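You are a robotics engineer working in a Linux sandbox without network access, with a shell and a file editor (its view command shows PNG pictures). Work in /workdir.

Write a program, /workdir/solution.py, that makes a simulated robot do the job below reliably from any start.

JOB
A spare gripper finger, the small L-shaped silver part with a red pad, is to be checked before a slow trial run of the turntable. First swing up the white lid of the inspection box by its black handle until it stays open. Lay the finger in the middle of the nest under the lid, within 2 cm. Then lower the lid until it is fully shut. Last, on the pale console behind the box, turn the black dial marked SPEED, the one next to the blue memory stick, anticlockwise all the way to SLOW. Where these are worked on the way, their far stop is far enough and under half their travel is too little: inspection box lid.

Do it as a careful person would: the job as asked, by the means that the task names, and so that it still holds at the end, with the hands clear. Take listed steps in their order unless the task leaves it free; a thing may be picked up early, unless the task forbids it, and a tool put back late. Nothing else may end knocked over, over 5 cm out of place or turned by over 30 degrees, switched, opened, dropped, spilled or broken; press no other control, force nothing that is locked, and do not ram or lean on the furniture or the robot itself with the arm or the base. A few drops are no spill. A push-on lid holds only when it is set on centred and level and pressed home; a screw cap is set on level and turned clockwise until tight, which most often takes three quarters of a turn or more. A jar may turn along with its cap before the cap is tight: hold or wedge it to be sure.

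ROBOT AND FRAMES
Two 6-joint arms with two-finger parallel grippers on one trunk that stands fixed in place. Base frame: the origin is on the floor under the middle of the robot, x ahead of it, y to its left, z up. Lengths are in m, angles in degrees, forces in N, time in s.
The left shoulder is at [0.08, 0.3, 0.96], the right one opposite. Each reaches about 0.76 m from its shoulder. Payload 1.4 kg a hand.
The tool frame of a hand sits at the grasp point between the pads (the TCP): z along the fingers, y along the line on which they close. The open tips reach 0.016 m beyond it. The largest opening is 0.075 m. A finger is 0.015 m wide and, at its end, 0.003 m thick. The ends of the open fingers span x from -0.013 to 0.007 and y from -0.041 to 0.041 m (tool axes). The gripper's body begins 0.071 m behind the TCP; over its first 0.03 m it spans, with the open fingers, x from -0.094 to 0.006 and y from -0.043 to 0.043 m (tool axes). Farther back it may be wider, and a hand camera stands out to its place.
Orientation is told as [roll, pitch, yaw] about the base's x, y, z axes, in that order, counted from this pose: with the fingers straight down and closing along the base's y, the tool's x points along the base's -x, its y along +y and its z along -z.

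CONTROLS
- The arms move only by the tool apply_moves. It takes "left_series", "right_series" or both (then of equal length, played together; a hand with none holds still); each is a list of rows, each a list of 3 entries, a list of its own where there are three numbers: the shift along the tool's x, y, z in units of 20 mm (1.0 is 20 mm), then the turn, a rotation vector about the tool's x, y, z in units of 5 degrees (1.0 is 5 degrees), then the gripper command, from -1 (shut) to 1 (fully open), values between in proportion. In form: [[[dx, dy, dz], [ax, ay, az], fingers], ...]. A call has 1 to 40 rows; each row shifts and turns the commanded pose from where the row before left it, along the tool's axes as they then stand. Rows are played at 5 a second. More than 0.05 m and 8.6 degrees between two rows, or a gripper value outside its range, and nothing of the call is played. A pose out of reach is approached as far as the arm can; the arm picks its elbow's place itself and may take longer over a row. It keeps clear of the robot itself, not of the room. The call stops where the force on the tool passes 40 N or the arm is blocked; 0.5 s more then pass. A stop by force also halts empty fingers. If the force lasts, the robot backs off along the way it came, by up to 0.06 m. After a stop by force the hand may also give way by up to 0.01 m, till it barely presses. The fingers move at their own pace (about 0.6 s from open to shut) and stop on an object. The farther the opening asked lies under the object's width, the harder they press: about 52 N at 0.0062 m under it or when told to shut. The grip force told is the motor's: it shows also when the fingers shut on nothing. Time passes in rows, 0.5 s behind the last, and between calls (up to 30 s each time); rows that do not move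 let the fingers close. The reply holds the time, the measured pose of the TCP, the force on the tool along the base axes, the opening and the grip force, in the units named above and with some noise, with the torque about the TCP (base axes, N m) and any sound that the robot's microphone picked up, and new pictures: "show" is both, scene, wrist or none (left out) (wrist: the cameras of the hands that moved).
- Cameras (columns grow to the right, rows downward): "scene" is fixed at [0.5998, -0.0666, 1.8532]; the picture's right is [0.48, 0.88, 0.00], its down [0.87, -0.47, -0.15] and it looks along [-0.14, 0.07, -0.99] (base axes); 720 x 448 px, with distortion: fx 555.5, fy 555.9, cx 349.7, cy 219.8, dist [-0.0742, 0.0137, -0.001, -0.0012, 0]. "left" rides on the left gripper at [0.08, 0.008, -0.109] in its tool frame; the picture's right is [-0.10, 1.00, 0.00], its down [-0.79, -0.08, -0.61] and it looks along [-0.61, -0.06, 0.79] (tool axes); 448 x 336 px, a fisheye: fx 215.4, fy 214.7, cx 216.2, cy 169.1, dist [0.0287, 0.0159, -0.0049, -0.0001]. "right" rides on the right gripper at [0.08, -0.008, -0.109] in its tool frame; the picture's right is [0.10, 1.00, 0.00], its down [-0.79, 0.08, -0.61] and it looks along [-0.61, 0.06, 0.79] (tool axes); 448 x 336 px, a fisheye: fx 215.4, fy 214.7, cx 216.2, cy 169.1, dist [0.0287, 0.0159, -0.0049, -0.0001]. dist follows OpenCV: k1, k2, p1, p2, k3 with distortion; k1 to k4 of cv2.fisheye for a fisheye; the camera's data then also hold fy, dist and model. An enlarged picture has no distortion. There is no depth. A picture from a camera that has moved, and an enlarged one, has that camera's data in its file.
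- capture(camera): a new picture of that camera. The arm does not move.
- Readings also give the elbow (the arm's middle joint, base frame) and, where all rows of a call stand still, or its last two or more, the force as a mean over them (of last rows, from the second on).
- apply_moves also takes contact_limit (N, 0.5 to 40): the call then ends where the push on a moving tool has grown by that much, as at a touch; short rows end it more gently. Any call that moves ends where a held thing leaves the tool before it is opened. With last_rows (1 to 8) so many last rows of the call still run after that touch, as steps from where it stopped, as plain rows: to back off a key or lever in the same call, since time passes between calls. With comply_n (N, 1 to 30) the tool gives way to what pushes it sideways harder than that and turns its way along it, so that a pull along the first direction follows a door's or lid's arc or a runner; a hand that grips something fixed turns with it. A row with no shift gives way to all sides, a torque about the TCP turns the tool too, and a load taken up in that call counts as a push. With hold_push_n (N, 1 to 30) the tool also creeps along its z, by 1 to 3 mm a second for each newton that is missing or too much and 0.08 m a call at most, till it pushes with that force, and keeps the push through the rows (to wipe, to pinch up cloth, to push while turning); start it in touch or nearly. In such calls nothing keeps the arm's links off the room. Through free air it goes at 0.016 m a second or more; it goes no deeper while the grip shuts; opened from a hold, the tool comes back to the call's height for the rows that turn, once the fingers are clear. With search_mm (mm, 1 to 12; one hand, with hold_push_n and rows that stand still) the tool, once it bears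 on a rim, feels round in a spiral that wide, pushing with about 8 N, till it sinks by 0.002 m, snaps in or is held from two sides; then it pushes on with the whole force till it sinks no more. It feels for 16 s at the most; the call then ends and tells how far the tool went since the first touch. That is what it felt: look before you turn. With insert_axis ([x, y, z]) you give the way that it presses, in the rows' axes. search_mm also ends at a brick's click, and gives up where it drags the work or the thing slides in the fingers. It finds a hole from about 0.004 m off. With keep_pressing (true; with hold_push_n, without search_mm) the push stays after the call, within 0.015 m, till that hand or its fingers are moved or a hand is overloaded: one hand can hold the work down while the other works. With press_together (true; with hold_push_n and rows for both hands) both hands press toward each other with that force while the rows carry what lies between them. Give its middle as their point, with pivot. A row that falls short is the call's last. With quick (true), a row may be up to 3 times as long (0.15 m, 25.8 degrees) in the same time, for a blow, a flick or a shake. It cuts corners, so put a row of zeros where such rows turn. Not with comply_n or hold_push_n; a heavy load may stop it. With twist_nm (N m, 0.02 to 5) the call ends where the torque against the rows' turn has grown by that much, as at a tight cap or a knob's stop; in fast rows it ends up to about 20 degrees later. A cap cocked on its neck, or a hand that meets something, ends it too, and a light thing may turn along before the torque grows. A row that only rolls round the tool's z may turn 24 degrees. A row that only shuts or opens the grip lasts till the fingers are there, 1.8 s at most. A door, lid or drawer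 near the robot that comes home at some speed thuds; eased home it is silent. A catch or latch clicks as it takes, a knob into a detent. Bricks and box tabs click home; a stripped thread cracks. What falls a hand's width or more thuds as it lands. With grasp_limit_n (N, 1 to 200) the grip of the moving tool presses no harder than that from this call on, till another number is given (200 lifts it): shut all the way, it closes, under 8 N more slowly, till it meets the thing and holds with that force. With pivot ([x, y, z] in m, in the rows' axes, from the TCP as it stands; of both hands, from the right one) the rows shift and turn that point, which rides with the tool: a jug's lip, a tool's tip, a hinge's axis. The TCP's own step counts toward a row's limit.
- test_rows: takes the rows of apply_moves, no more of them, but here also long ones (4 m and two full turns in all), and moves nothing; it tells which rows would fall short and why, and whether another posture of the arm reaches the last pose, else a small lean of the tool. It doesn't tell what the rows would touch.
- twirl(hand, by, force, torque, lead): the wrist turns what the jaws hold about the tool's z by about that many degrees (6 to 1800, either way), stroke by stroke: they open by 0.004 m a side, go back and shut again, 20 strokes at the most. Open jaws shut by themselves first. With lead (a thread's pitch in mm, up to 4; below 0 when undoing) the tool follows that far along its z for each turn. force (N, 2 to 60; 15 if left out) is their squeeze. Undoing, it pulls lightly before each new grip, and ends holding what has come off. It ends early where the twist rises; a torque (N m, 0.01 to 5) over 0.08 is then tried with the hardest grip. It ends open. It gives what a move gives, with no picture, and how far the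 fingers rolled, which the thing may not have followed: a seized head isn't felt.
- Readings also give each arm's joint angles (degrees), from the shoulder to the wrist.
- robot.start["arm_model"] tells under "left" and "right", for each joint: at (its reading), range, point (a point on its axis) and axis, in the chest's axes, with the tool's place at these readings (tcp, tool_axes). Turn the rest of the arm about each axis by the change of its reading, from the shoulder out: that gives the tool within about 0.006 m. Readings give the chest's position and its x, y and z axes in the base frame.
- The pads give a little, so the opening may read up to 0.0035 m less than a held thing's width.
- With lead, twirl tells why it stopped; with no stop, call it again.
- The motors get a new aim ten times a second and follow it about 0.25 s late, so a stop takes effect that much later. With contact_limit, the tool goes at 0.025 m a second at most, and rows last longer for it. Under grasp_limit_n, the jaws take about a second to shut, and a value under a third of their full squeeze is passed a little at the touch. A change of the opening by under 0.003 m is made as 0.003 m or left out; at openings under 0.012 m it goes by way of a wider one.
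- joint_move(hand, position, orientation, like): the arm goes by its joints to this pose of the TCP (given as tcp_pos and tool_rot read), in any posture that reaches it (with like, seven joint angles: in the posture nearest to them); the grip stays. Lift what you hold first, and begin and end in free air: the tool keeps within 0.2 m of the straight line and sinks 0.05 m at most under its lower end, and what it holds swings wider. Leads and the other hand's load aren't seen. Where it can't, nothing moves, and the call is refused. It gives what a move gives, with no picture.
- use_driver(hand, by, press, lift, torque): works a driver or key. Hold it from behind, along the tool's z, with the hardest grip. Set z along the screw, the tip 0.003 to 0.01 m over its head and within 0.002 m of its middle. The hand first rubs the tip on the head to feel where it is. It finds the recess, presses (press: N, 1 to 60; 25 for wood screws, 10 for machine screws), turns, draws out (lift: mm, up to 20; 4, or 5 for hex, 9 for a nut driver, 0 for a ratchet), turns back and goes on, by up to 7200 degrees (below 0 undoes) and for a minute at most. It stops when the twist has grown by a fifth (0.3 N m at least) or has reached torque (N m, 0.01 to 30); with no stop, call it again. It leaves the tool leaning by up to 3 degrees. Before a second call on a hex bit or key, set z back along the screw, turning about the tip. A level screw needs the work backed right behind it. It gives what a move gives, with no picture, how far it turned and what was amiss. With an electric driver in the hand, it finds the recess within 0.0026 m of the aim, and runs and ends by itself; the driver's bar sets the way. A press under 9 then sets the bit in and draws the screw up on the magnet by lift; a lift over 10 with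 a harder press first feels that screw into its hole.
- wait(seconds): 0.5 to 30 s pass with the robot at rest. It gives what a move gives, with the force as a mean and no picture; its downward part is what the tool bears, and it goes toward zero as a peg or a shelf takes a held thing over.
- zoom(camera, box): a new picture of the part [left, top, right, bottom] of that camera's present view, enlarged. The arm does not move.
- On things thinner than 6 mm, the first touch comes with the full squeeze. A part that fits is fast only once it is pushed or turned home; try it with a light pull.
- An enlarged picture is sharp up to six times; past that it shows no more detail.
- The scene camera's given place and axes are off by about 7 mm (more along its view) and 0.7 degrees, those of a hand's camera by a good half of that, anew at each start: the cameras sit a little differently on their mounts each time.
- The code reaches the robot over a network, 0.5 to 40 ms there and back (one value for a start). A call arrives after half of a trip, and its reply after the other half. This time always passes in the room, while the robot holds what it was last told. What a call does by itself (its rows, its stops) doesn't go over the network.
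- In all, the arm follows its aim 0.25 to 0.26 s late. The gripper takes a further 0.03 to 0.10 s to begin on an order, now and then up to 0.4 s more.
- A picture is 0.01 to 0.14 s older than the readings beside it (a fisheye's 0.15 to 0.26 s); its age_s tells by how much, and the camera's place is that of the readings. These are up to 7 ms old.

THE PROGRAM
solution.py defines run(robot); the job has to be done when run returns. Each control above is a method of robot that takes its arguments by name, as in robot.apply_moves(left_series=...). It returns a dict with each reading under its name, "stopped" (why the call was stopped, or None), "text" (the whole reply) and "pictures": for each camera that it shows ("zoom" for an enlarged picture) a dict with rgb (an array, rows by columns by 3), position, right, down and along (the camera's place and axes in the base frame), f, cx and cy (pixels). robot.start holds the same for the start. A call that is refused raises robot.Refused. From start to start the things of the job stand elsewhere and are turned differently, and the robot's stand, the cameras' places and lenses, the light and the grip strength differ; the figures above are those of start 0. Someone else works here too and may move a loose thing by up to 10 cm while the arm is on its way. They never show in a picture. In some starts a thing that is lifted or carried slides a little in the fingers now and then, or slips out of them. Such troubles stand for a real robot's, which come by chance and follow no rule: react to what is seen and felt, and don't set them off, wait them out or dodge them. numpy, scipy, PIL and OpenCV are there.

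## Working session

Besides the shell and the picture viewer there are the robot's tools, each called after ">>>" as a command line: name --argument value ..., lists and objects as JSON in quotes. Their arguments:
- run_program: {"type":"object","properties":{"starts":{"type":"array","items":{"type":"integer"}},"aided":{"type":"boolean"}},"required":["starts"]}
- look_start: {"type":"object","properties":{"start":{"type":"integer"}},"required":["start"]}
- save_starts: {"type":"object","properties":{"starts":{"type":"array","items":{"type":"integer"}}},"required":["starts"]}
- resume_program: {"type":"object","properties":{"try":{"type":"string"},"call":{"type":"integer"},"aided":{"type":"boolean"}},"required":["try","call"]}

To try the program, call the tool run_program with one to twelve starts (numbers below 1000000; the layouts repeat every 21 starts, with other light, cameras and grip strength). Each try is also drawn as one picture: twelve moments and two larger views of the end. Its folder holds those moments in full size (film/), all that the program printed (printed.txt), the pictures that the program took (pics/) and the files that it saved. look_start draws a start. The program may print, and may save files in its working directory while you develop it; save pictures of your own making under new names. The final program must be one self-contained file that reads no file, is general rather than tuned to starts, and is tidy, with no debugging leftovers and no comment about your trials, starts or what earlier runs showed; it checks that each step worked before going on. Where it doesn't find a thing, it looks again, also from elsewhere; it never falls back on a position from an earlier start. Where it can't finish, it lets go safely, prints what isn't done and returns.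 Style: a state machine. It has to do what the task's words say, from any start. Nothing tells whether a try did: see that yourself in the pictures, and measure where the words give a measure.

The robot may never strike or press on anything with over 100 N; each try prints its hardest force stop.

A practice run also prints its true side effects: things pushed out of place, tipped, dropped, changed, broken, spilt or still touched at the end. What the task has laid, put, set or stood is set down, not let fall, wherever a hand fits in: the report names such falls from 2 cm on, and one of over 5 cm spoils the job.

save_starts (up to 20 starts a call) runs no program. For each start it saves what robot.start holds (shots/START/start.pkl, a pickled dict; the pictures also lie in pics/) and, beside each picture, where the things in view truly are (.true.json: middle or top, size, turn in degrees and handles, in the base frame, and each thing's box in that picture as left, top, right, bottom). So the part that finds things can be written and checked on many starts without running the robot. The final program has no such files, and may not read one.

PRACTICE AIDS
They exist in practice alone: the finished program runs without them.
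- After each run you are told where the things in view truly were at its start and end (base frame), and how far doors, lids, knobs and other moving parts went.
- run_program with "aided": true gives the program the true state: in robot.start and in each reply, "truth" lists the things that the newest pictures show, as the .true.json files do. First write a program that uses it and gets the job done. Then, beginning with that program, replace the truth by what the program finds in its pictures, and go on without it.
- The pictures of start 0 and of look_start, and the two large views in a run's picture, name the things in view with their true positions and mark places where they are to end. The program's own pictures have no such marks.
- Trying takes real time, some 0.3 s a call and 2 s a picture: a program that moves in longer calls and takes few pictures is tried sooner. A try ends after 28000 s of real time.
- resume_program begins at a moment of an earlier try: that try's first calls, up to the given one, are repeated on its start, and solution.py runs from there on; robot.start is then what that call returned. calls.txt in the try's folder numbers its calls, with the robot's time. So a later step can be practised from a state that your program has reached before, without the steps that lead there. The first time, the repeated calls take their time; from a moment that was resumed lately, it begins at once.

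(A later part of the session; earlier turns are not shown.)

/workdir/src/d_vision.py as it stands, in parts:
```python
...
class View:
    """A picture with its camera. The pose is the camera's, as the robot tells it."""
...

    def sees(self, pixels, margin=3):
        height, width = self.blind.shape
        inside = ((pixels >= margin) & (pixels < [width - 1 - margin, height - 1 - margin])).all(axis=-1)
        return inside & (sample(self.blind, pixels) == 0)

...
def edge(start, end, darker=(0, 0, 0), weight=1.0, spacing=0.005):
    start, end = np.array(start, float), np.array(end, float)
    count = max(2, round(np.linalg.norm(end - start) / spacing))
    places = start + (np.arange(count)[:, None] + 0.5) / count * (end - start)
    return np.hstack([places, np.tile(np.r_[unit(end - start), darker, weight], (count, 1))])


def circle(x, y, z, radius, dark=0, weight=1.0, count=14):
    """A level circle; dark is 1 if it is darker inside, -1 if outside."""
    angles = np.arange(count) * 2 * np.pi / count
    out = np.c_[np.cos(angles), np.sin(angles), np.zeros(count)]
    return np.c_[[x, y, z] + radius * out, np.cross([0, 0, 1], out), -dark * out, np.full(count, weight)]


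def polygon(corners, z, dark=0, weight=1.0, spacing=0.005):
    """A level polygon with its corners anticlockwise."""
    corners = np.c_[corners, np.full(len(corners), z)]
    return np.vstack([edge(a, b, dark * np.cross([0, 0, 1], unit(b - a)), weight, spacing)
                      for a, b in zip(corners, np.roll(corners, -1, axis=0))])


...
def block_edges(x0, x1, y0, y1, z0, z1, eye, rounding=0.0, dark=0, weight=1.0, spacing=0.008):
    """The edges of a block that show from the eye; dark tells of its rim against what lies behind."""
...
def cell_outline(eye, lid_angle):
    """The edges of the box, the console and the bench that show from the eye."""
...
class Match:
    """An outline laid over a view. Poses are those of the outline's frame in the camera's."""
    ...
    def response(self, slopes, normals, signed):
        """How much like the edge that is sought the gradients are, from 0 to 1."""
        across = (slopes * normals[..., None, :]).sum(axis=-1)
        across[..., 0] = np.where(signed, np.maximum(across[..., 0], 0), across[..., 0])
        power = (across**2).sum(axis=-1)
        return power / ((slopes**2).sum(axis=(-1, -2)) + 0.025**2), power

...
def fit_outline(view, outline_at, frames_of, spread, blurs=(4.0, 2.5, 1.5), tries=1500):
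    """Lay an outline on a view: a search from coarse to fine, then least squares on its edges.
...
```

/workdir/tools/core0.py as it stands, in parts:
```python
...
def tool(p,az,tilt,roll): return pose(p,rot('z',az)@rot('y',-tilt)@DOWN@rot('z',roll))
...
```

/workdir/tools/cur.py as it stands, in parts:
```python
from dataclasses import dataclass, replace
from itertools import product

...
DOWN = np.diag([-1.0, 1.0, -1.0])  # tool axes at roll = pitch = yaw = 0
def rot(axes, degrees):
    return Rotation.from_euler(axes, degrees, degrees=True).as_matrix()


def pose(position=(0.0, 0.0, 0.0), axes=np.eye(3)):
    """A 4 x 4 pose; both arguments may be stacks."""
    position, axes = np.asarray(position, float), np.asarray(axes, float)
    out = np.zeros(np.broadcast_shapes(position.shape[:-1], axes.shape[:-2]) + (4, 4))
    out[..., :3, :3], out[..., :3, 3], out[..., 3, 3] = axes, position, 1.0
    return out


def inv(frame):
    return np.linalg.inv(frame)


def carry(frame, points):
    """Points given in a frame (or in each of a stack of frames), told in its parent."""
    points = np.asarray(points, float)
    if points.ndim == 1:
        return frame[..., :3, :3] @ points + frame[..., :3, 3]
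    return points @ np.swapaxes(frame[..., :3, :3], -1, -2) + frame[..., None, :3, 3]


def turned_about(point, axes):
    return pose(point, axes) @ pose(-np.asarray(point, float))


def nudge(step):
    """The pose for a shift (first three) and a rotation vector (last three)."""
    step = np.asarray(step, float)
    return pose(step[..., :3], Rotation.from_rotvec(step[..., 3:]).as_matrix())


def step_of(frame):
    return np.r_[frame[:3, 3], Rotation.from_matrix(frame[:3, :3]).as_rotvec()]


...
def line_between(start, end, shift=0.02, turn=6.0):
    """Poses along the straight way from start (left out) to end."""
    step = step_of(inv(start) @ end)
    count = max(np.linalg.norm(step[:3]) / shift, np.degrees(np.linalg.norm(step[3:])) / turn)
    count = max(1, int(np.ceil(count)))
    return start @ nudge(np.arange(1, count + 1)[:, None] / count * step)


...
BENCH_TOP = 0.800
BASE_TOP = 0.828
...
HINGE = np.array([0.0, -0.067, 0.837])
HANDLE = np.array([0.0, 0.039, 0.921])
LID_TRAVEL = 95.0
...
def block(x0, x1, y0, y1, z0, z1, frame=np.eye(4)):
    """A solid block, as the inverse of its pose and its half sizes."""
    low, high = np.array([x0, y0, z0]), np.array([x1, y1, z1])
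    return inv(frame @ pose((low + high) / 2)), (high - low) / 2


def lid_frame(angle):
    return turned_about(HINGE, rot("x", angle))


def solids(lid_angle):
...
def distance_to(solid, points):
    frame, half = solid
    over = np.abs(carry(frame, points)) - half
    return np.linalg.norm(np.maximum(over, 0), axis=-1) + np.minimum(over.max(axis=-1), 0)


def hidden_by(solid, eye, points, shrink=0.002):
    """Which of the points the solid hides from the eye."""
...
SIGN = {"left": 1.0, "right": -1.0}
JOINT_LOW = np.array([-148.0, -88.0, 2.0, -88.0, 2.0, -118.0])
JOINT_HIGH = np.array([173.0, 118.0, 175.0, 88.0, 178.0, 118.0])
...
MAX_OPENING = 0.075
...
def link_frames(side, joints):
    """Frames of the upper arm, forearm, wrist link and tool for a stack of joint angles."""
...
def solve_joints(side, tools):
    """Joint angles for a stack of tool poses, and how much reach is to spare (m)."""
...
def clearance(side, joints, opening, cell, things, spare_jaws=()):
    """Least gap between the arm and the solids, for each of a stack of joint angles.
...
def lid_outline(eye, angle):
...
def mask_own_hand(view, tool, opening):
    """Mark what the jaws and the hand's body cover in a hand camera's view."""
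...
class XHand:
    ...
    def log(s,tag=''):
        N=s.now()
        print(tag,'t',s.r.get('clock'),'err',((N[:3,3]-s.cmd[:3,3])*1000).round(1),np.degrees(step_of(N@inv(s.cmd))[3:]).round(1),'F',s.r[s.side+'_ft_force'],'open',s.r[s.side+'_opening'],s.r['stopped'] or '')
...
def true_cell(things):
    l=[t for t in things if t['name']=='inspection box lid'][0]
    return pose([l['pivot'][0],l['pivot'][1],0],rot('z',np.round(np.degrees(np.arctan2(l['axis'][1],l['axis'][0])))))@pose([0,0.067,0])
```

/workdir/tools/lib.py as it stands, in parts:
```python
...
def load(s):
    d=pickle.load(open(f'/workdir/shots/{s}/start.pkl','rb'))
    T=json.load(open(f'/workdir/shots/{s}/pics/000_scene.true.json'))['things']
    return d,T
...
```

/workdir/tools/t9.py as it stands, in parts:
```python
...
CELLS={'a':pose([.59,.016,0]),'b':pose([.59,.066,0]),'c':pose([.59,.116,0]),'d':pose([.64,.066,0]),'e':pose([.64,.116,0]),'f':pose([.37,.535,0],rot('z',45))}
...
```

```bash
cd /workdir; python3 - <<'E'
s=open('src/d_vision.py').read()
s=s.replace('''    def sees(self, pixels, margin=3):''','''    def rays(self, pixels):
        """Directions in the camera's frame that lead to these pixels."""
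        pixels = np.reshape(pixels, (-1, 2))
        flat = np.clip((pixels - self.centre) / self.focal, -1.1, 1.1)
        for _ in range(30):
            flat = flat + (pixels - self.pixels(np.c_[flat, np.ones(len(flat))])).clip(-20, 20) / self.focal
        return np.c_[flat, np.ones(len(flat))]

    def on_level(self, pixels, camera, height):
        """Where the rays through these pixels meet a level plane; nan if they don't."""
        rays = self.rays(pixels) @ camera[:3, :3].T
        length = (height - camera[2, 3]) / np.where(rays[:, 2:] < -0.05, rays[:, 2:], np.nan)
        return camera[:3, 3] + length * rays

    def spots(self, colour):
        """Middles and areas of the patches of a colour, judged against the picture's own cast."""
        smooth = cv2.GaussianBlur(self.rgb, (0, 0), 0.7) + 10.0
        tone = np.log(smooth / np.median(smooth[smooth.sum(axis=2) >= np.median(smooth.sum(axis=2))], axis=0))
        red, green, blue = cv2.split(tone)
        mask = {"red": (red - green > 0.30) & (green - blue < 0.5 * (red - green)),
                "orange": (red - green > 0.12) & (green - blue > 0.5),
                "green": (green - red > 0.35) & (green - blue > 0.2),
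                "blue": (blue - red > 0.55) & (blue - green > 0.3)}[colour]
        _, _, stats, middles = cv2.connectedComponentsWithStats((mask & (self.blind == 0)).astype(np.uint8))
        return middles[1:], stats[1:, cv2.CC_STAT_AREA]

    def sees(self, pixels, margin=3):''')
s=s.replace("0.025**2","0.015**2")
open('src/d_vision.py','w').write(s)
E
cat > src/e_find.py <<'E'
# ---------------------------------------------------------------- finding things

COLOUR_MARKS = [("orange", (-0.050, 0.087, 0.834)), ("blue", (-0.010, -0.211, 0.866)),
                ("blue", (-0.070, -0.322, 0.900)), ("green", (0.094, -0.211, 0.866)),
                ("red", (0.272, -0.211, 0.900)), ("red", (0.223, -0.322, 0.880))]


def flat_nudge(steps):
    """Poses for a stack of shifts along x and y and turns about z."""
    return nudge(np.c_[steps[:, :2], np.zeros((len(steps), 3)), steps[:, 2]])


def guess_cell(view):
    """The cell's pose from pairs of coloured controls, or None."""
    found = []
    for colour, mark in COLOUR_MARKS:
        middles, areas = view.spots(colour)
        largest = [k for k in np.argsort(-areas)[:8] if areas[k] >= 8]
        places = view.on_level(middles[largest], view.pose, mark[2])
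        found += [(np.array(mark), place) for place in places if np.isfinite(place).all()]
    guesses = []
    for (mark_a, place_a), (mark_b, place_b) in combinations(found, 2):
        drawn, seen = (mark_b - mark_a)[:2], (place_b - place_a)[:2]
        if np.linalg.norm(drawn) > 0.09 and abs(np.linalg.norm(seen) / np.linalg.norm(drawn) - 1) < 0.12:
            axes = rot("z", np.degrees(np.arctan2(seen[1], seen[0]) - np.arctan2(drawn[1], drawn[0])))
            cell = pose((place_a + place_b - axes @ (mark_a + mark_b)) / 2, axes)
            agreeing = {tuple(mark) for mark, place in found if np.linalg.norm(carry(cell, mark) - place) < 0.025}
            frame = inv(view.pose) @ cell
            match = Match(view, cell_outline(inv(frame)[:3, 3], 0.0), frame)
            guesses.append((len(agreeing) + 5 * match.scores(frame[None], 2.5)[0], cell))
    return max(guesses, key=lambda guess: guess[0])[1] if guesses else None


def fit_scene(view, cell, lid_angle):
    """Fit the cell to a view of the fixed camera. Returns the cell's pose, the camera's pose in
    the cell, and the share of the outline that was found."""
    def frames_of(steps):
        return nudge(steps[:, 3:]) @ inv(view.pose) @ cell @ flat_nudge(steps[:, :3])

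    spread = [0.012, 0.012, 0.02, 0.004, 0.004, 0.010, 0.008, 0.008, 0.008]
    steps, share, _ = fit_outline(view, lambda eye: cell_outline(eye, lid_angle), frames_of, spread, (2.5, 1.5), 700)
    return cell @ flat_nudge(steps[None, :3])[0], inv(frames_of(steps[None])[0]), share


# The spare finger in its own frame: origin in its middle, x along its long leg toward the
# padded end, the foot toward -y.
FINGER_CORNERS = np.array([(-0.0275, -0.0148), (-0.0183, -0.0148), (-0.014, 0.0033), (0.0275, 0.0033),
                           (0.0275, 0.011), (0.0125, 0.015), (-0.0275, 0.015)])
FINGER_HOLES = [(-0.022, 0.0072), (-0.0228, -0.007)]
FINGER_HALF = 0.008
FINGER_PAD = np.array([0.017, 0.0018, 0.0])
FINGER_BLOCKS = [block(-0.0275, 0.0275, 0.0033, 0.011, -FINGER_HALF, FINGER_HALF),
                 block(-0.0275, 0.0125, 0.0033, 0.015, -FINGER_HALF, FINGER_HALF),
                 block(-0.0275, -0.0183, -0.0148, 0.015, -FINGER_HALF, FINGER_HALF)]
# The ways it can rest: on either flat side, or on the back of its long leg.
FINGER_RESTS = [pose((0, 0, FINGER_HALF)), pose((0, 0, FINGER_HALF), rot("x", 180)),
                pose((0, 0, 0.015), rot("x", -90))]


def finger_outline(eye):
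    near = FINGER_HALF * np.sign(eye[2])
    parts = [polygon(FINGER_CORNERS, near, spacing=0.003), polygon(FINGER_CORNERS, -near, weight=0.5, spacing=0.003),
             block_edges(0.008, 0.026, 0.0005, 0.0034, -0.006, 0.006, eye, dark=1, spacing=0.003)]
    parts += [edge((x, y, -FINGER_HALF), (x, y, FINGER_HALF), spacing=0.003) for x, y in FINGER_CORNERS[[0, 1, 3, 4, 6]]]
    parts += [circle(x, y, near, 0.002, dark=1, weight=1.5, count=8) for x, y in FINGER_HOLES]
    outline = np.vstack(parts)
    hidden = np.any([hidden_by(solid, eye, outline[:, :3], 0.0004) for solid in FINGER_BLOCKS], axis=0)
    return outline[~hidden]


def support_height(place):
    """Height of what a thing at this place in the cell rests on."""
    on_base = distance_to(solids(0.0)["base"], np.r_[place[:2], BASE_TOP - 0.001]) < 0
    return BASE_TOP if on_base else BENCH_TOP


def fit_finger(view, camera, guess, spread=(0.003, 0.003, 0.08)):
    """Fit the finger's place and heading to a view, from a guess of its pose in the cell."""
    middle, axes = pose(guess[:3, 3]), pose(axes=guess[:3, :3])
    steps, share, _ = fit_outline(view, finger_outline, lambda steps: inv(camera) @ middle @ flat_nudge(steps) @ axes,
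                                  spread, (2.0, 1.2), 250)
    return middle @ flat_nudge(steps[None])[0] @ axes, share


def red_places(view, camera):
    """Places on the bench or the box where a small red patch shows, the largest first."""
    middles, areas = view.spots("red")
    places = []
    for middle, area in sorted(zip(middles, areas), key=lambda spot: -spot[1]):
        for height in (BENCH_TOP, BASE_TOP):
            place = view.on_level(middle, camera, height + FINGER_HALF)[0]
            if not np.isfinite(place).all() or support_height(place) != height:
                continue
            size = area * (np.linalg.norm(place - camera[:3, 3]) / view.focal[0]) ** 2
            if size < 4e-4 and -0.14 < place[0] < 0.45 and -0.17 < place[1] < 0.40:
                places.append(place)
    return places


def search_finger(view, camera, places):
    """The finger's pose with its pad at one of these places, and the share of its outline found."""
    guesses = []
    for place, rest in product(places, FINGER_RESTS):
        for sector in range(0, 360, 30):
            axes = rot("z", sector + np.arange(-12, 13, 6.0)[:, None]) @ rest[:3, :3]
            middles = place - axes @ FINGER_PAD
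            middles[:, 2] = support_height(place) + rest[2, 3]
            shifts = pose([(x, y, 0) for x, y in product((-0.002, 0, 0.002), repeat=2)])
            poses = (shifts[:, None] @ pose(middles, axes)).reshape(-1, 4, 4)
            frames = inv(camera) @ poses
            match = Match(view, finger_outline(inv(frames[22])[:3, 3]), frames[22])
            if len(match.places) > 40:
                scores = match.scores(frames, 2.0)
                guesses.append((scores.max(), poses[scores.argmax()]))
    best = sorted(guesses, key=lambda guess: -guess[0])[:5]
    return max((fit_finger(view, camera, guess) for _, guess in best), key=lambda fit: fit[1], default=(None, 0.0))


E
sed -i 's/from itertools import product/from itertools import combinations, product/' src/a_geom.py
cat > tools/build.sh <<'E'
cd /workdir; cat src/[a-z]_*.py > tools/main.py; cat tools/main.py tools/exp_hand.py > tools/cur.py
E
sh tools/build.sh
cat > tools/t12.py <<'E'
import sys;sys.path.insert(0,'/workdir/tools')
from cur import *
import json,time
np.set_printoptions(suppress=True,linewidth=200)
for s in range(int(sys.argv[1]),int(sys.argv[2])):
    d=pickle.load(open(f'/workdir/shots/{s}/start.pkl','rb'));T=json.load(open(f'/workdir/shots/{s}/pics/000_scene.true.json'))['things']
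    C=true_cell(T);v=View(d['pictures']['scene']);t=time.time()
    g=guess_cell(v)
    if g is None: print(s,'none');continue
    cell,cam,sh=fit_scene(v,g,0.0);e=step_of(inv(C)@cell)
    ft=carry(inv(C),[t for t in T if t['name']=='gripper finger'][0]['centre'])
    pl=red_places(v,cam);dd=[np.linalg.norm(p-ft-FINGER_PAD) for p in pl]
    F,fs=search_finger(v,cam,pl[:6])
    print(s,(e[:2]*1000).round(0),np.degrees(e[5]).round(1),'%.2f'%sh,'red',len(pl),np.argmin(dd) if dd else None,'%.0f'%(min(dd+[1])*1000),'fin',None if F is None else ((F[:2,3]-ft[:2])*1000).round(1),'%.2f %.0fs'%(fs,time.time()-t))
E
(timeout 550 python3 tools/t12.py 0 20 > /tmp/o1 2>&1 & timeout 550 python3 tools/t12.py 20 40 > /tmp/o2 2>&1; wait; cat /tmp/o1 /tmp/o2)
```

```text
0 [-18.  -1.] -0.2 0.52 red 5 3 1 fin [-0.5 -1.6] 0.41 5s
1 [-5. -8.] -0.3 0.49 red 4 3 92 fin [ 20.8 -81.9] 0.27 5s
2 [4. 4.] 0.2 0.51 red 5 1 131 fin [ -73.  -149.4] 0.29 5s
3 [ 3. -0.] 0.5 0.49 red 5 4 79 fin [ 40.8 -79.2] 0.35 6s
4 [ 5. -6.] -0.1 0.49 red 7 2 2 fin [  15.5 -168.8] 0.29 6s
5 [2. 5.] -0.2 0.53 red 2 0 130 fin [-126.8 -125.8] 0.25 5s
6 [ 4. 12.] 0.4 0.43 red 1 0 164 fin [ -77.5 -144.2] 0.30 4s
7 [6. 2.] 0.2 0.46 red 1 0 108 fin [ 14.5 -93.2] 0.32 5s
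8 [ -4. -12.] 0.4 0.51 red 9 3 2 fin [-111.6 -145.2] 0.32 6s
9 [ 2. -0.] 0.1 0.50 red 3 2 145 fin [ -91.5 -114.3] 0.34 6s
10 [-2.  3.] 0.1 0.34 red 4 1 95 fin [ -47.6 -114.3] 0.33 5s
11 [-1. -8.] -0.1 0.46 red 2 0 1 fin [-1.4 -1.5] 0.36 5s
12 [-21.  -0.] 0.7 0.43 red 0 None 1000 fin None 0.00 3s
13 [-6. 10.] 0.6 0.48 red 5 3 1 fin [  25.7 -169.4] 0.27 7s
14 [3. 7.] 0.4 0.48 red 4 0 2 fin [-1.8  0.7] 0.25 5s
15 [-14.  -2.] 0.0 0.52 red 4 3 102 fin [ -1.5 -91.6] 0.33 6s
16 [5. 0.] 0.3 0.44 red 2 0 81 fin [ -6.9 -86.7] 0.26 6s
17 [14. 18.] -0.1 0.46 red 2 0 95 fin [-77.9 -49. ] 0.26 5s
18 [-9. -9.] 0.2 0.54 red 5 2 1 fin [-2.5  2. ] 0.29 6s
19 [ 3. -1.] 0.4 0.47 red 2 1 143 fin [ -32.  -128.5] 0.27 5s
20 [-0.  2.] -0.7 0.46 red 7 1 136 fin [-138.   -93.9] 0.26 7s
21 [-0.  4.] -0.1 0.52 red 4 2 175 fin [ -62.5 -168.2] 0.34 5s
22 [-7. -1.] 0.4 0.47 red 1 0 109 fin [ -5.3 -96.6] 0.31 5s
23 [4. 1.] 0.1 0.44 red 2 1 157 fin [ -38.6 -135.8] 0.26 5s
24 [9. 3.] -0.2 0.51 red 0 None 1000 fin None 0.00 3s
25 [ 4. -1.] 0.2 0.44 red 2 0 2 fin [  -7.5 -181.1] 0.25 5s
26 [-7. -1.] -0.1 0.48 red 7 3 0 fin [ -90.9 -114.8] 0.28 7s
27 [ 6. -3.] -0.2 0.49 red 6 0 2 fin [-3.9  4.8] 0.23 7s
28 [-1. -2.] 0.3 0.52 red 0 None 1000 fin None 0.00 3s
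29 [-4.  2.] -0.2 0.47 red 4 1 178 fin [-138.3 -146.5] 0.26 6s
30 [8. 1.] -0.1 0.46 red 3 2 141 fin [ -73.2 -122.1] 0.31 5s
31 [-8.  1.] 0.4 0.40 red 3 1 121 fin [-16.7 -97.4] 0.21 5s
32 [ 7. -4.] -0.0 0.47 red 3 2 113 fin [  13.9 -127.2] 0.28 6s
33 [ 0. -2.] 0.1 0.45 red 3 0 134 fin [ -19.1 -135.6] 0.29 5s
34 [-2. -6.] -0.2 0.43 red 2 0 162 fin [ -45.2 -163.7] 0.15 5s
35 [-4. 13.] 0.2 0.46 red 6 1 146 fin [-147.  -101.6] 0.22 6s
36 [-2.  0.] 0.0 0.50 red 2 1 110 fin [-12.9 -86. ] 0.21 5s
37 [-3.  4.] 0.5 0.44 red 2 1 2 fin [-2.   5.2] 0.21 5s
38 [ 6. -4.] 0.2 0.50 red 4 2 92 fin [-85.1 -62.7] 0.39 6s
39 [11.  6.] 0.3 0.48 red 2 0 189 fin [-131.6  -91.3] 0.32 6s
```

```bash
cd /workdir; python3 - <<'E'
s=open('src/e_find.py').read()
s=s.replace('''def support_height(place):''','''def jaw_outline():
    """The rims of the fully open jaws as their own hand's camera sees them, in the tool frame."""
    rim = [(0.0413, 0.016), (0.0435, 0.005), (0.0465, -0.010), (0.051, -0.020), (0.055, -0.030),
           (0.059, -0.040), (0.062, -0.048)]
    parts = []
    for way in (-1, 1):
        corners = [(0.005, way * y, z) for y, z in rim]
        parts += [edge(a, b, (0, -way, 0)) for a, b in zip(corners, corners[1:])]
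        parts += [edge((0.002, way * 0.037, 0.012), (-0.034, way * 0.037, -0.040), (1, 0, 0)),
                  edge((0.005, way * 0.039, 0.0188), (0.005, way * 0.041, 0.0188), (0, 0, -1))]
    return np.vstack(parts)


def fit_lid(view, camera, angle, spread):
    """The lid's angle in a view, and the share of its outline found."""
    def frames_of(steps):
        return inv(camera) @ turned_about(HINGE, rot("x", angle + steps))

    steps, share, _ = fit_outline(view, lambda eye: lid_outline(eye, 0.0), frames_of, [spread], tries=60)
    return angle + steps[0], share


def support_height(place):''')
open('src/e_find.py','w').write(s)
E
cat > src/f_hand.py <<'E'
# ---------------------------------------------------------------- one hand


class Trouble(Exception):
    """A step did not go as it should."""


class Hand:
    """Moves one arm. Goals are true tool poses in the cell frame.

    The readings are off by a little, which the hand's camera measures: the true tool pose is
    inv(cell) @ tool @ error. The soft joints trail the aim, which is made up for by a lead."""

    def __init__(self, robot, side):
        self.robot, self.side = robot, side
        self.note(robot.start)
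        self.aim, self.lead, self.grip = self.tool, np.zeros(6), MAX_OPENING
        self.cell, self.error, self.looks = None, np.eye(4), 0
        self.mount, self.mount_share = np.eye(4), 0.25

    def note(self, reply):
        self.tool = pose(reply[f"{self.side}_tcp_pos"], rot("xyz", reply[f"{self.side}_tool_rot"]) @ DOWN)
        self.opening = reply[f"{self.side}_opening"]
        self.force = np.array(reply[f"{self.side}_ft_force"])
        self.reply = reply

    def where(self):
        return inv(self.cell) @ self.tool @ self.error

    def as_read(self, goals):
        return self.cell @ goals @ inv(self.error)

    def joints_for(self, goals):
        return solve_joints(self.side, self.as_read(goals))

    def gaps(self, joints, things, opening=None, spare_jaws=()):
        return clearance(self.side, joints, self.grip if opening is None else opening, self.cell, things, spare_jaws)

    def play(self, aims, **options):
        """Send aims in the base frame as rows. Returns why the arm stopped short, or None."""
        rows = []
        for aim in aims:
            for between in line_between(self.aim, aim, 0.04, 8.0):
                step, self.aim = step_of(inv(self.aim) @ between), between
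                rows.append([(step[:3] / 0.02).tolist(), (np.degrees(step[3:]) / 5).tolist(),
                             2 * self.grip / MAX_OPENING - 1])
        for first in range(0, len(rows), 40):
            reply = self.robot.apply_moves(**{f"{self.side}_series": rows[first:first + 40]}, **options)
            self.note(reply)
            if reply["stopped"]:
                self.aim, self.lead = self.tool, np.zeros(6)
                return reply["stopped"]
        return None

    def follow(self, goals, **options):
        aims = self.as_read(np.reshape(goals, (-1, 4, 4)))
        turn = Rotation.from_rotvec(self.lead[3:]).as_matrix()
        return self.play(pose(aims[:, :3, 3] + self.lead[:3], turn @ aims[:, :3, :3]), **options)

    def lag(self, goal):
        """The shift and turn, in base axes, that are still missing to the goal."""
        aim = self.as_read(goal)
        return np.r_[aim[:3, 3] - self.tool[:3, 3], Rotation.from_matrix(aim[:3, :3] @ self.tool[:3, :3].T).as_rotvec()]

    def add_lead(self, goal):
        limit = np.r_[[0.022] * 3, [0.06] * 3]
        self.lead = np.clip(self.lead + self.lag(goal), -limit, limit)

    def settle(self, goal, within=0.0015, tries=4):
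        """Creep onto the goal. Returns how far off the tool stays."""
        for _ in range(tries):
            if np.linalg.norm(self.lag(goal)[:3]) < within:
                break
            self.add_lead(goal)
            if self.follow(goal):
                break
        return np.linalg.norm(self.lag(goal)[:3])

    def creep(self, goal, stages, within=0.0015):
        """Go straight to the goal in stages, making up the lag after each. Returns as settle."""
        start = self.where()
        for stage in range(1, stages + 1):
            between = start @ nudge(step_of(inv(start) @ goal) * stage / stages)
            if self.follow(line_between(self.where(), between, 0.008, 4.0)):
                return np.linalg.norm(self.lag(goal)[:3])
            if stage < stages:
                self.add_lead(between)
        return self.settle(goal, within)

    def set_grip(self, opening, squeeze=None):
        self.grip = opening
        self.play([self.aim] * 2, **({} if squeeze is None else {"grasp_limit_n": squeeze}))

    def route_to(self, goal, things):
        """Joint angles along a clear way to the goal's joint angles."""
        start, random = solve_joints(self.side, self.tool)[0][0], np.random.default_rng(0)
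        low, high = np.maximum(JOINT_LOW + 2, [-180, -20, 20, -180, -180, -180]), JOINT_HIGH - 2

        def spread_out(stops, step):
            legs = [np.linspace(a, b, 2 + int(np.abs((b - a) * [1.6, 1.6, 1.2, 1, 1, 0.8]).max() / step))[1:]
                    for a, b in zip(stops, stops[1:])]
            return np.vstack(legs)

        def judge(vias):
            way = spread_out([start, *vias, goal], 5.0)
            gaps = self.gaps(way, things)
            return 0.02 * len(way) + (np.maximum(0.03 - gaps, 0) ** 2).sum() / 0.015**2, gaps.min(), vias

        straight = np.linspace(start, goal, 4)[1:3]
        best = judge(straight)
        if best[1] < 0.025:
            for lift, bend, near in product((6, 14, 24), (0, 15, 30), (0.0, 1.0)):
                vias = np.array([start, goal]) * near + straight * (1 - near) + [0, -lift - bend / 2, bend, -bend / 2, 0, 0]
                best = min(best, judge(np.clip(vias, low, high)), key=lambda way: way[0])
            for width in np.geomspace(14, 3, 60):
                vias = np.clip(best[2] + width * random.standard_normal((2, 6)) * [0.5, 0.5, 1, 1, 1, 1], low, high)
                best = min(best, judge(vias), key=lambda way: way[0])
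        if best[1] < min(0.004, self.gaps([start, goal], things).min() - 0.002):
            raise Trouble(f"no clear way for the {self.side} arm")
        return spread_out([start, *best[2], goal], 5.0)

    def travel_to(self, joints, things):
        self.lead = np.zeros(6)
        stopped = self.play(link_frames(self.side, self.route_to(joints, things))[3])
        if stopped:
            raise Trouble(f"the {self.side} arm was stopped on its way: {stopped}")

    def travel(self, goal, things):
        self.travel_to(self.joints_for(goal)[0][0], things)

    def park(self, things):
        self.travel_to(np.array([0.0, 0.0, 120.0, 60.0, 90.0, 0.0]), things)

    def view(self):
        """A picture of the hand's camera, taken at rest, with the hand itself masked."""
        self.note(self.robot.wait(seconds=0.5))
        view = View(self.robot.capture(camera=self.side)["pictures"][self.side])
        in_tool = inv(self.tool) @ view.pose
        if self.opening > MAX_OPENING - 0.001:
            steps, share, _ = fit_outline(view, lambda eye: jaw_outline(), lambda steps: inv(in_tool @ nudge(steps)),
                                          [0.0025] * 3 + [0.005] * 3, (2.5, 1.5), 200)
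            if share > self.mount_share:
                self.mount, self.mount_share = nudge(steps), share
        view.pose = view.pose @ self.mount
        mask_own_hand(view, self.tool, self.opening)
        return view

    def camera(self, view):
        """The true pose in the cell of the camera that has just taken this view."""
        return self.where() @ inv(self.tool) @ view.pose

    def look(self, outline_at):
        """Measure where the hand truly is from the edges that its camera sees. Returns the view."""
        view = self.view()
        from_tool = inv(view.pose) @ self.tool

        def frames_of(steps):
            return from_tool @ inv(self.tool @ self.error @ nudge(steps[:, :6])) @ self.cell @ flat_nudge(steps[:, 6:])

        spread = ([0.003] * 3 + [0.018] * 3 + [0.002, 0.002, 0.004] if self.looks
                  else [0.003] * 3 + [0.025, 0.025, 0.07] + [0.010, 0.010, 0.012])
        steps, share, _ = fit_outline(view, outline_at, frames_of, spread, tries=900)
        print('   look', self.side, (steps[:3]*1000).round(1), np.degrees(steps[3:6]).round(1), (steps[6:8]*1000).round(1), 'share %.2f mount %.2f' % (share, self.mount_share))  # DEBUG
        if share < 0.25:
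            raise Trouble(f"the {self.side} camera does not make out the box and the console")
        self.error, self.cell = self.error @ nudge(steps[:6]), self.cell @ flat_nudge(steps[None, 6:])[0]
        self.looks += 1
        return view

    def choose(self, paths, costs, stages, wanted_gap=0.012):
        """The cheapest of some paths (paths, stages, 4, 4) that is in reach and clear.

        Each stage is (solids, opening, solids that the jaws may touch). Returns index and cost."""
        joints, spare = self.joints_for(paths)
        joints, spare = joints.reshape(len(paths), -1, 6), spare.reshape(len(paths), -1).min(axis=1)
        costs = np.where(spare > 0.003, costs + (np.maximum(0.02 - spare, 0) / 0.011) ** 2, np.inf)
        best = (None, np.inf)
        order = np.argsort(costs)[:np.isfinite(costs).sum()]
        for first in range(0, min(len(order), 3000), 150):
            some = order[first:first + 150]
            if costs[some[0]] >= best[1]:
                break
            gap = np.min([self.gaps(joints[some, k], *stage) for k, stage in enumerate(stages)], axis=0)
            total = np.where(gap > 0, costs[some] + (2 * np.maximum(1 - gap / wanted_gap, 0)) ** 2, np.inf)
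            if total.min() < best[1]:
                best = (some[total.argmin()], total.min())
        return best


E
cat > src/g_plans.py <<'E'
# ---------------------------------------------------------------- choosing poses


def grid(*ranges):
    """All combinations of the values, as one column vector for each range."""
    return np.array(list(product(*ranges)), float).T[:, :, None]


def look_pose(hand, target, things, distance=0.2):
    """A clear pose from which the hand's camera has the target in the free part of its picture."""
    heading, pitch, roll, above, reach = grid(range(-90, 91, 15), (5, 20, 35, 50), (-60, -30, 0, 30, 60),
                                              (12, 20, 28), (0.85, 1.0, 1.2))
    axes = rot("z", heading) @ rot("y", -pitch) @ DOWN @ rot("z", roll)
    sight = axes @ rot("y", above - 37.6) @ [0, 0, 1]
    goals = pose(target - reach * distance * sight - axes @ [0.08, 0, -0.109], axes)
    costs = (4 * (1 + sight[:, 2]) + (np.abs(above - 20) / 16 + np.abs(roll) / 120 + 2 * np.abs(reach - 1))[:, 0]
             + np.abs(hand.joints_for(goals)[0][:, 4] - 90) / 60)
    index, _ = hand.choose(goals[:, None], costs, [(things, MAX_OPENING, ())], 0.045)
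    if index is None:
        raise Trouble(f"the {hand.side} hand has no place to look from")
    return goals[index]


HANDLE_OPENING = 0.038


def handle_pose(angle, along, pitch, lean_shut, lean_open, back=0.0):
    """The tool on the handle's bar at a lid angle, or drawn back from it.

    The jaws' plane holds the bar. The tool is pitched along it, and leans about it from one angle
    at the shut lid to another at the open lid."""
    lean = rot("x", -(lean_shut + (lean_open - lean_shut) * angle / LID_TRAVEL))
    on_bar = carry(lid_frame(angle), HANDLE + along * np.array([1.0, 0.0, 0.0]))
    return pose(on_bar + lean @ [-0.4 * back, 0.0, back - 0.003], lean @ rot("y", -pitch) @ DOWN)


def plan_handle(hand):
    """How this hand best holds the handle through the lid's swing, and the cost of it."""
    holds = grid((-0.022, -0.008), range(15, 80, 5), range(-30, 51, 10), range(-60, -19, 10))
    along, pitch, lean_shut, lean_open = holds
    steps = [(0, 0.05), (0, 0), (30, 0), (60, 0), (LID_TRAVEL, 0), (LID_TRAVEL, 0.05)]
    paths = np.stack([handle_pose(angle, *holds, back) for angle, back in steps], axis=1)
    costs = pitch / 30 + np.abs(lean_shut - 30) / 50 + np.abs(lean_open + 45) / 40 - 15 * along
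    stages = [(solids(angle), HANDLE_OPENING if angle in (0, LID_TRAVEL) else 0.01, ("handle",)) for angle, _ in steps]
    index, cost = hand.choose(paths, costs[:, 0], stages, 0.010)
    return (None if index is None else holds[:, index]), cost


E
sh tools/build.sh
cat > tools/t13.py <<'E'
import sys;sys.path.insert(0,'/workdir/tools')
from cur import *
from t9 import CELLS
import time
class R: start=pickle.load(open('/workdir/shots/0/start.pkl','rb'))
for n,c in CELLS.items():
    for side in SIGN:
        h=Hand(R,side);h.cell=c;t=time.time();p,cost=plan_handle(h)
        if p is None: print(n,side,None);continue
        L=look_pose(h,np.array([0,0.0,0.86]),solids(0),0.24)
        w=h.route_to(h.joints_for(L)[0][0],solids(0))
        print(n,side,p.ravel(),round(cost,2),L[:3,3].round(3),h.joints_for(L)[0][0].round(0),len(w),h.gaps(w,solids(0)).min().round(3),round(time.time()-t,1))
E
timeout 550 python3 tools/t13.py
```

```text
a left None
a right [ -0.008  70.     30.    -50.   ] 2.58 [-0.054 -0.031  0.962] [31. 44. 52. 49. 91.  1.] 20 0.037 0.8
b left [ -0.022  75.     30.    -40.   ] 5.75 [-0.035  0.02   0.987] [23. 40. 53. 52. 86. -6.] 11 0.038 0.5
b right [ -0.008  65.      0.    -50.   ] 3.02 [-0.054 -0.038  0.96 ] [31. 45. 54. 46. 90. 61.] 26 0.03 1.0
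c left [ -0.008  75.     30.    -50.   ] 2.77 [-0.038 -0.003  0.974] [ 20.  46.  43.  75. 101.  93.] 15 0.034 0.9
c right [ -0.008  55.    -30.    -50.   ] 3.39 [-0.065 -0.074  0.994] [ 39.  46.  45.  55.  87. -65.] 31 0.028 1.2
d left None
d right [ -0.008  65.    -20.    -50.   ] 3.42 [-0.062 -0.036  0.973] [33. 45. 56. 29. 92.  2.] 19 0.047 1.0
e left [ -0.022  75.     30.    -40.   ] 3.98 [-0.065  0.011  0.96 ] [ 24.  36.  68.  41.  95. -53.] 9 0.039 0.7
e right [ -0.022  70.    -30.    -50.   ] 4.03 [-0.075 -0.043  0.943] [38. 49. 55. 26. 96.  5.] 25 0.031 1.1
f left [ -0.008  30.     30.    -30.   ] 1.71 [-0.     0.003  0.98 ] [-33.  27.  70.  82.  85. -78.] 14 0.038 1.0
f right None
```

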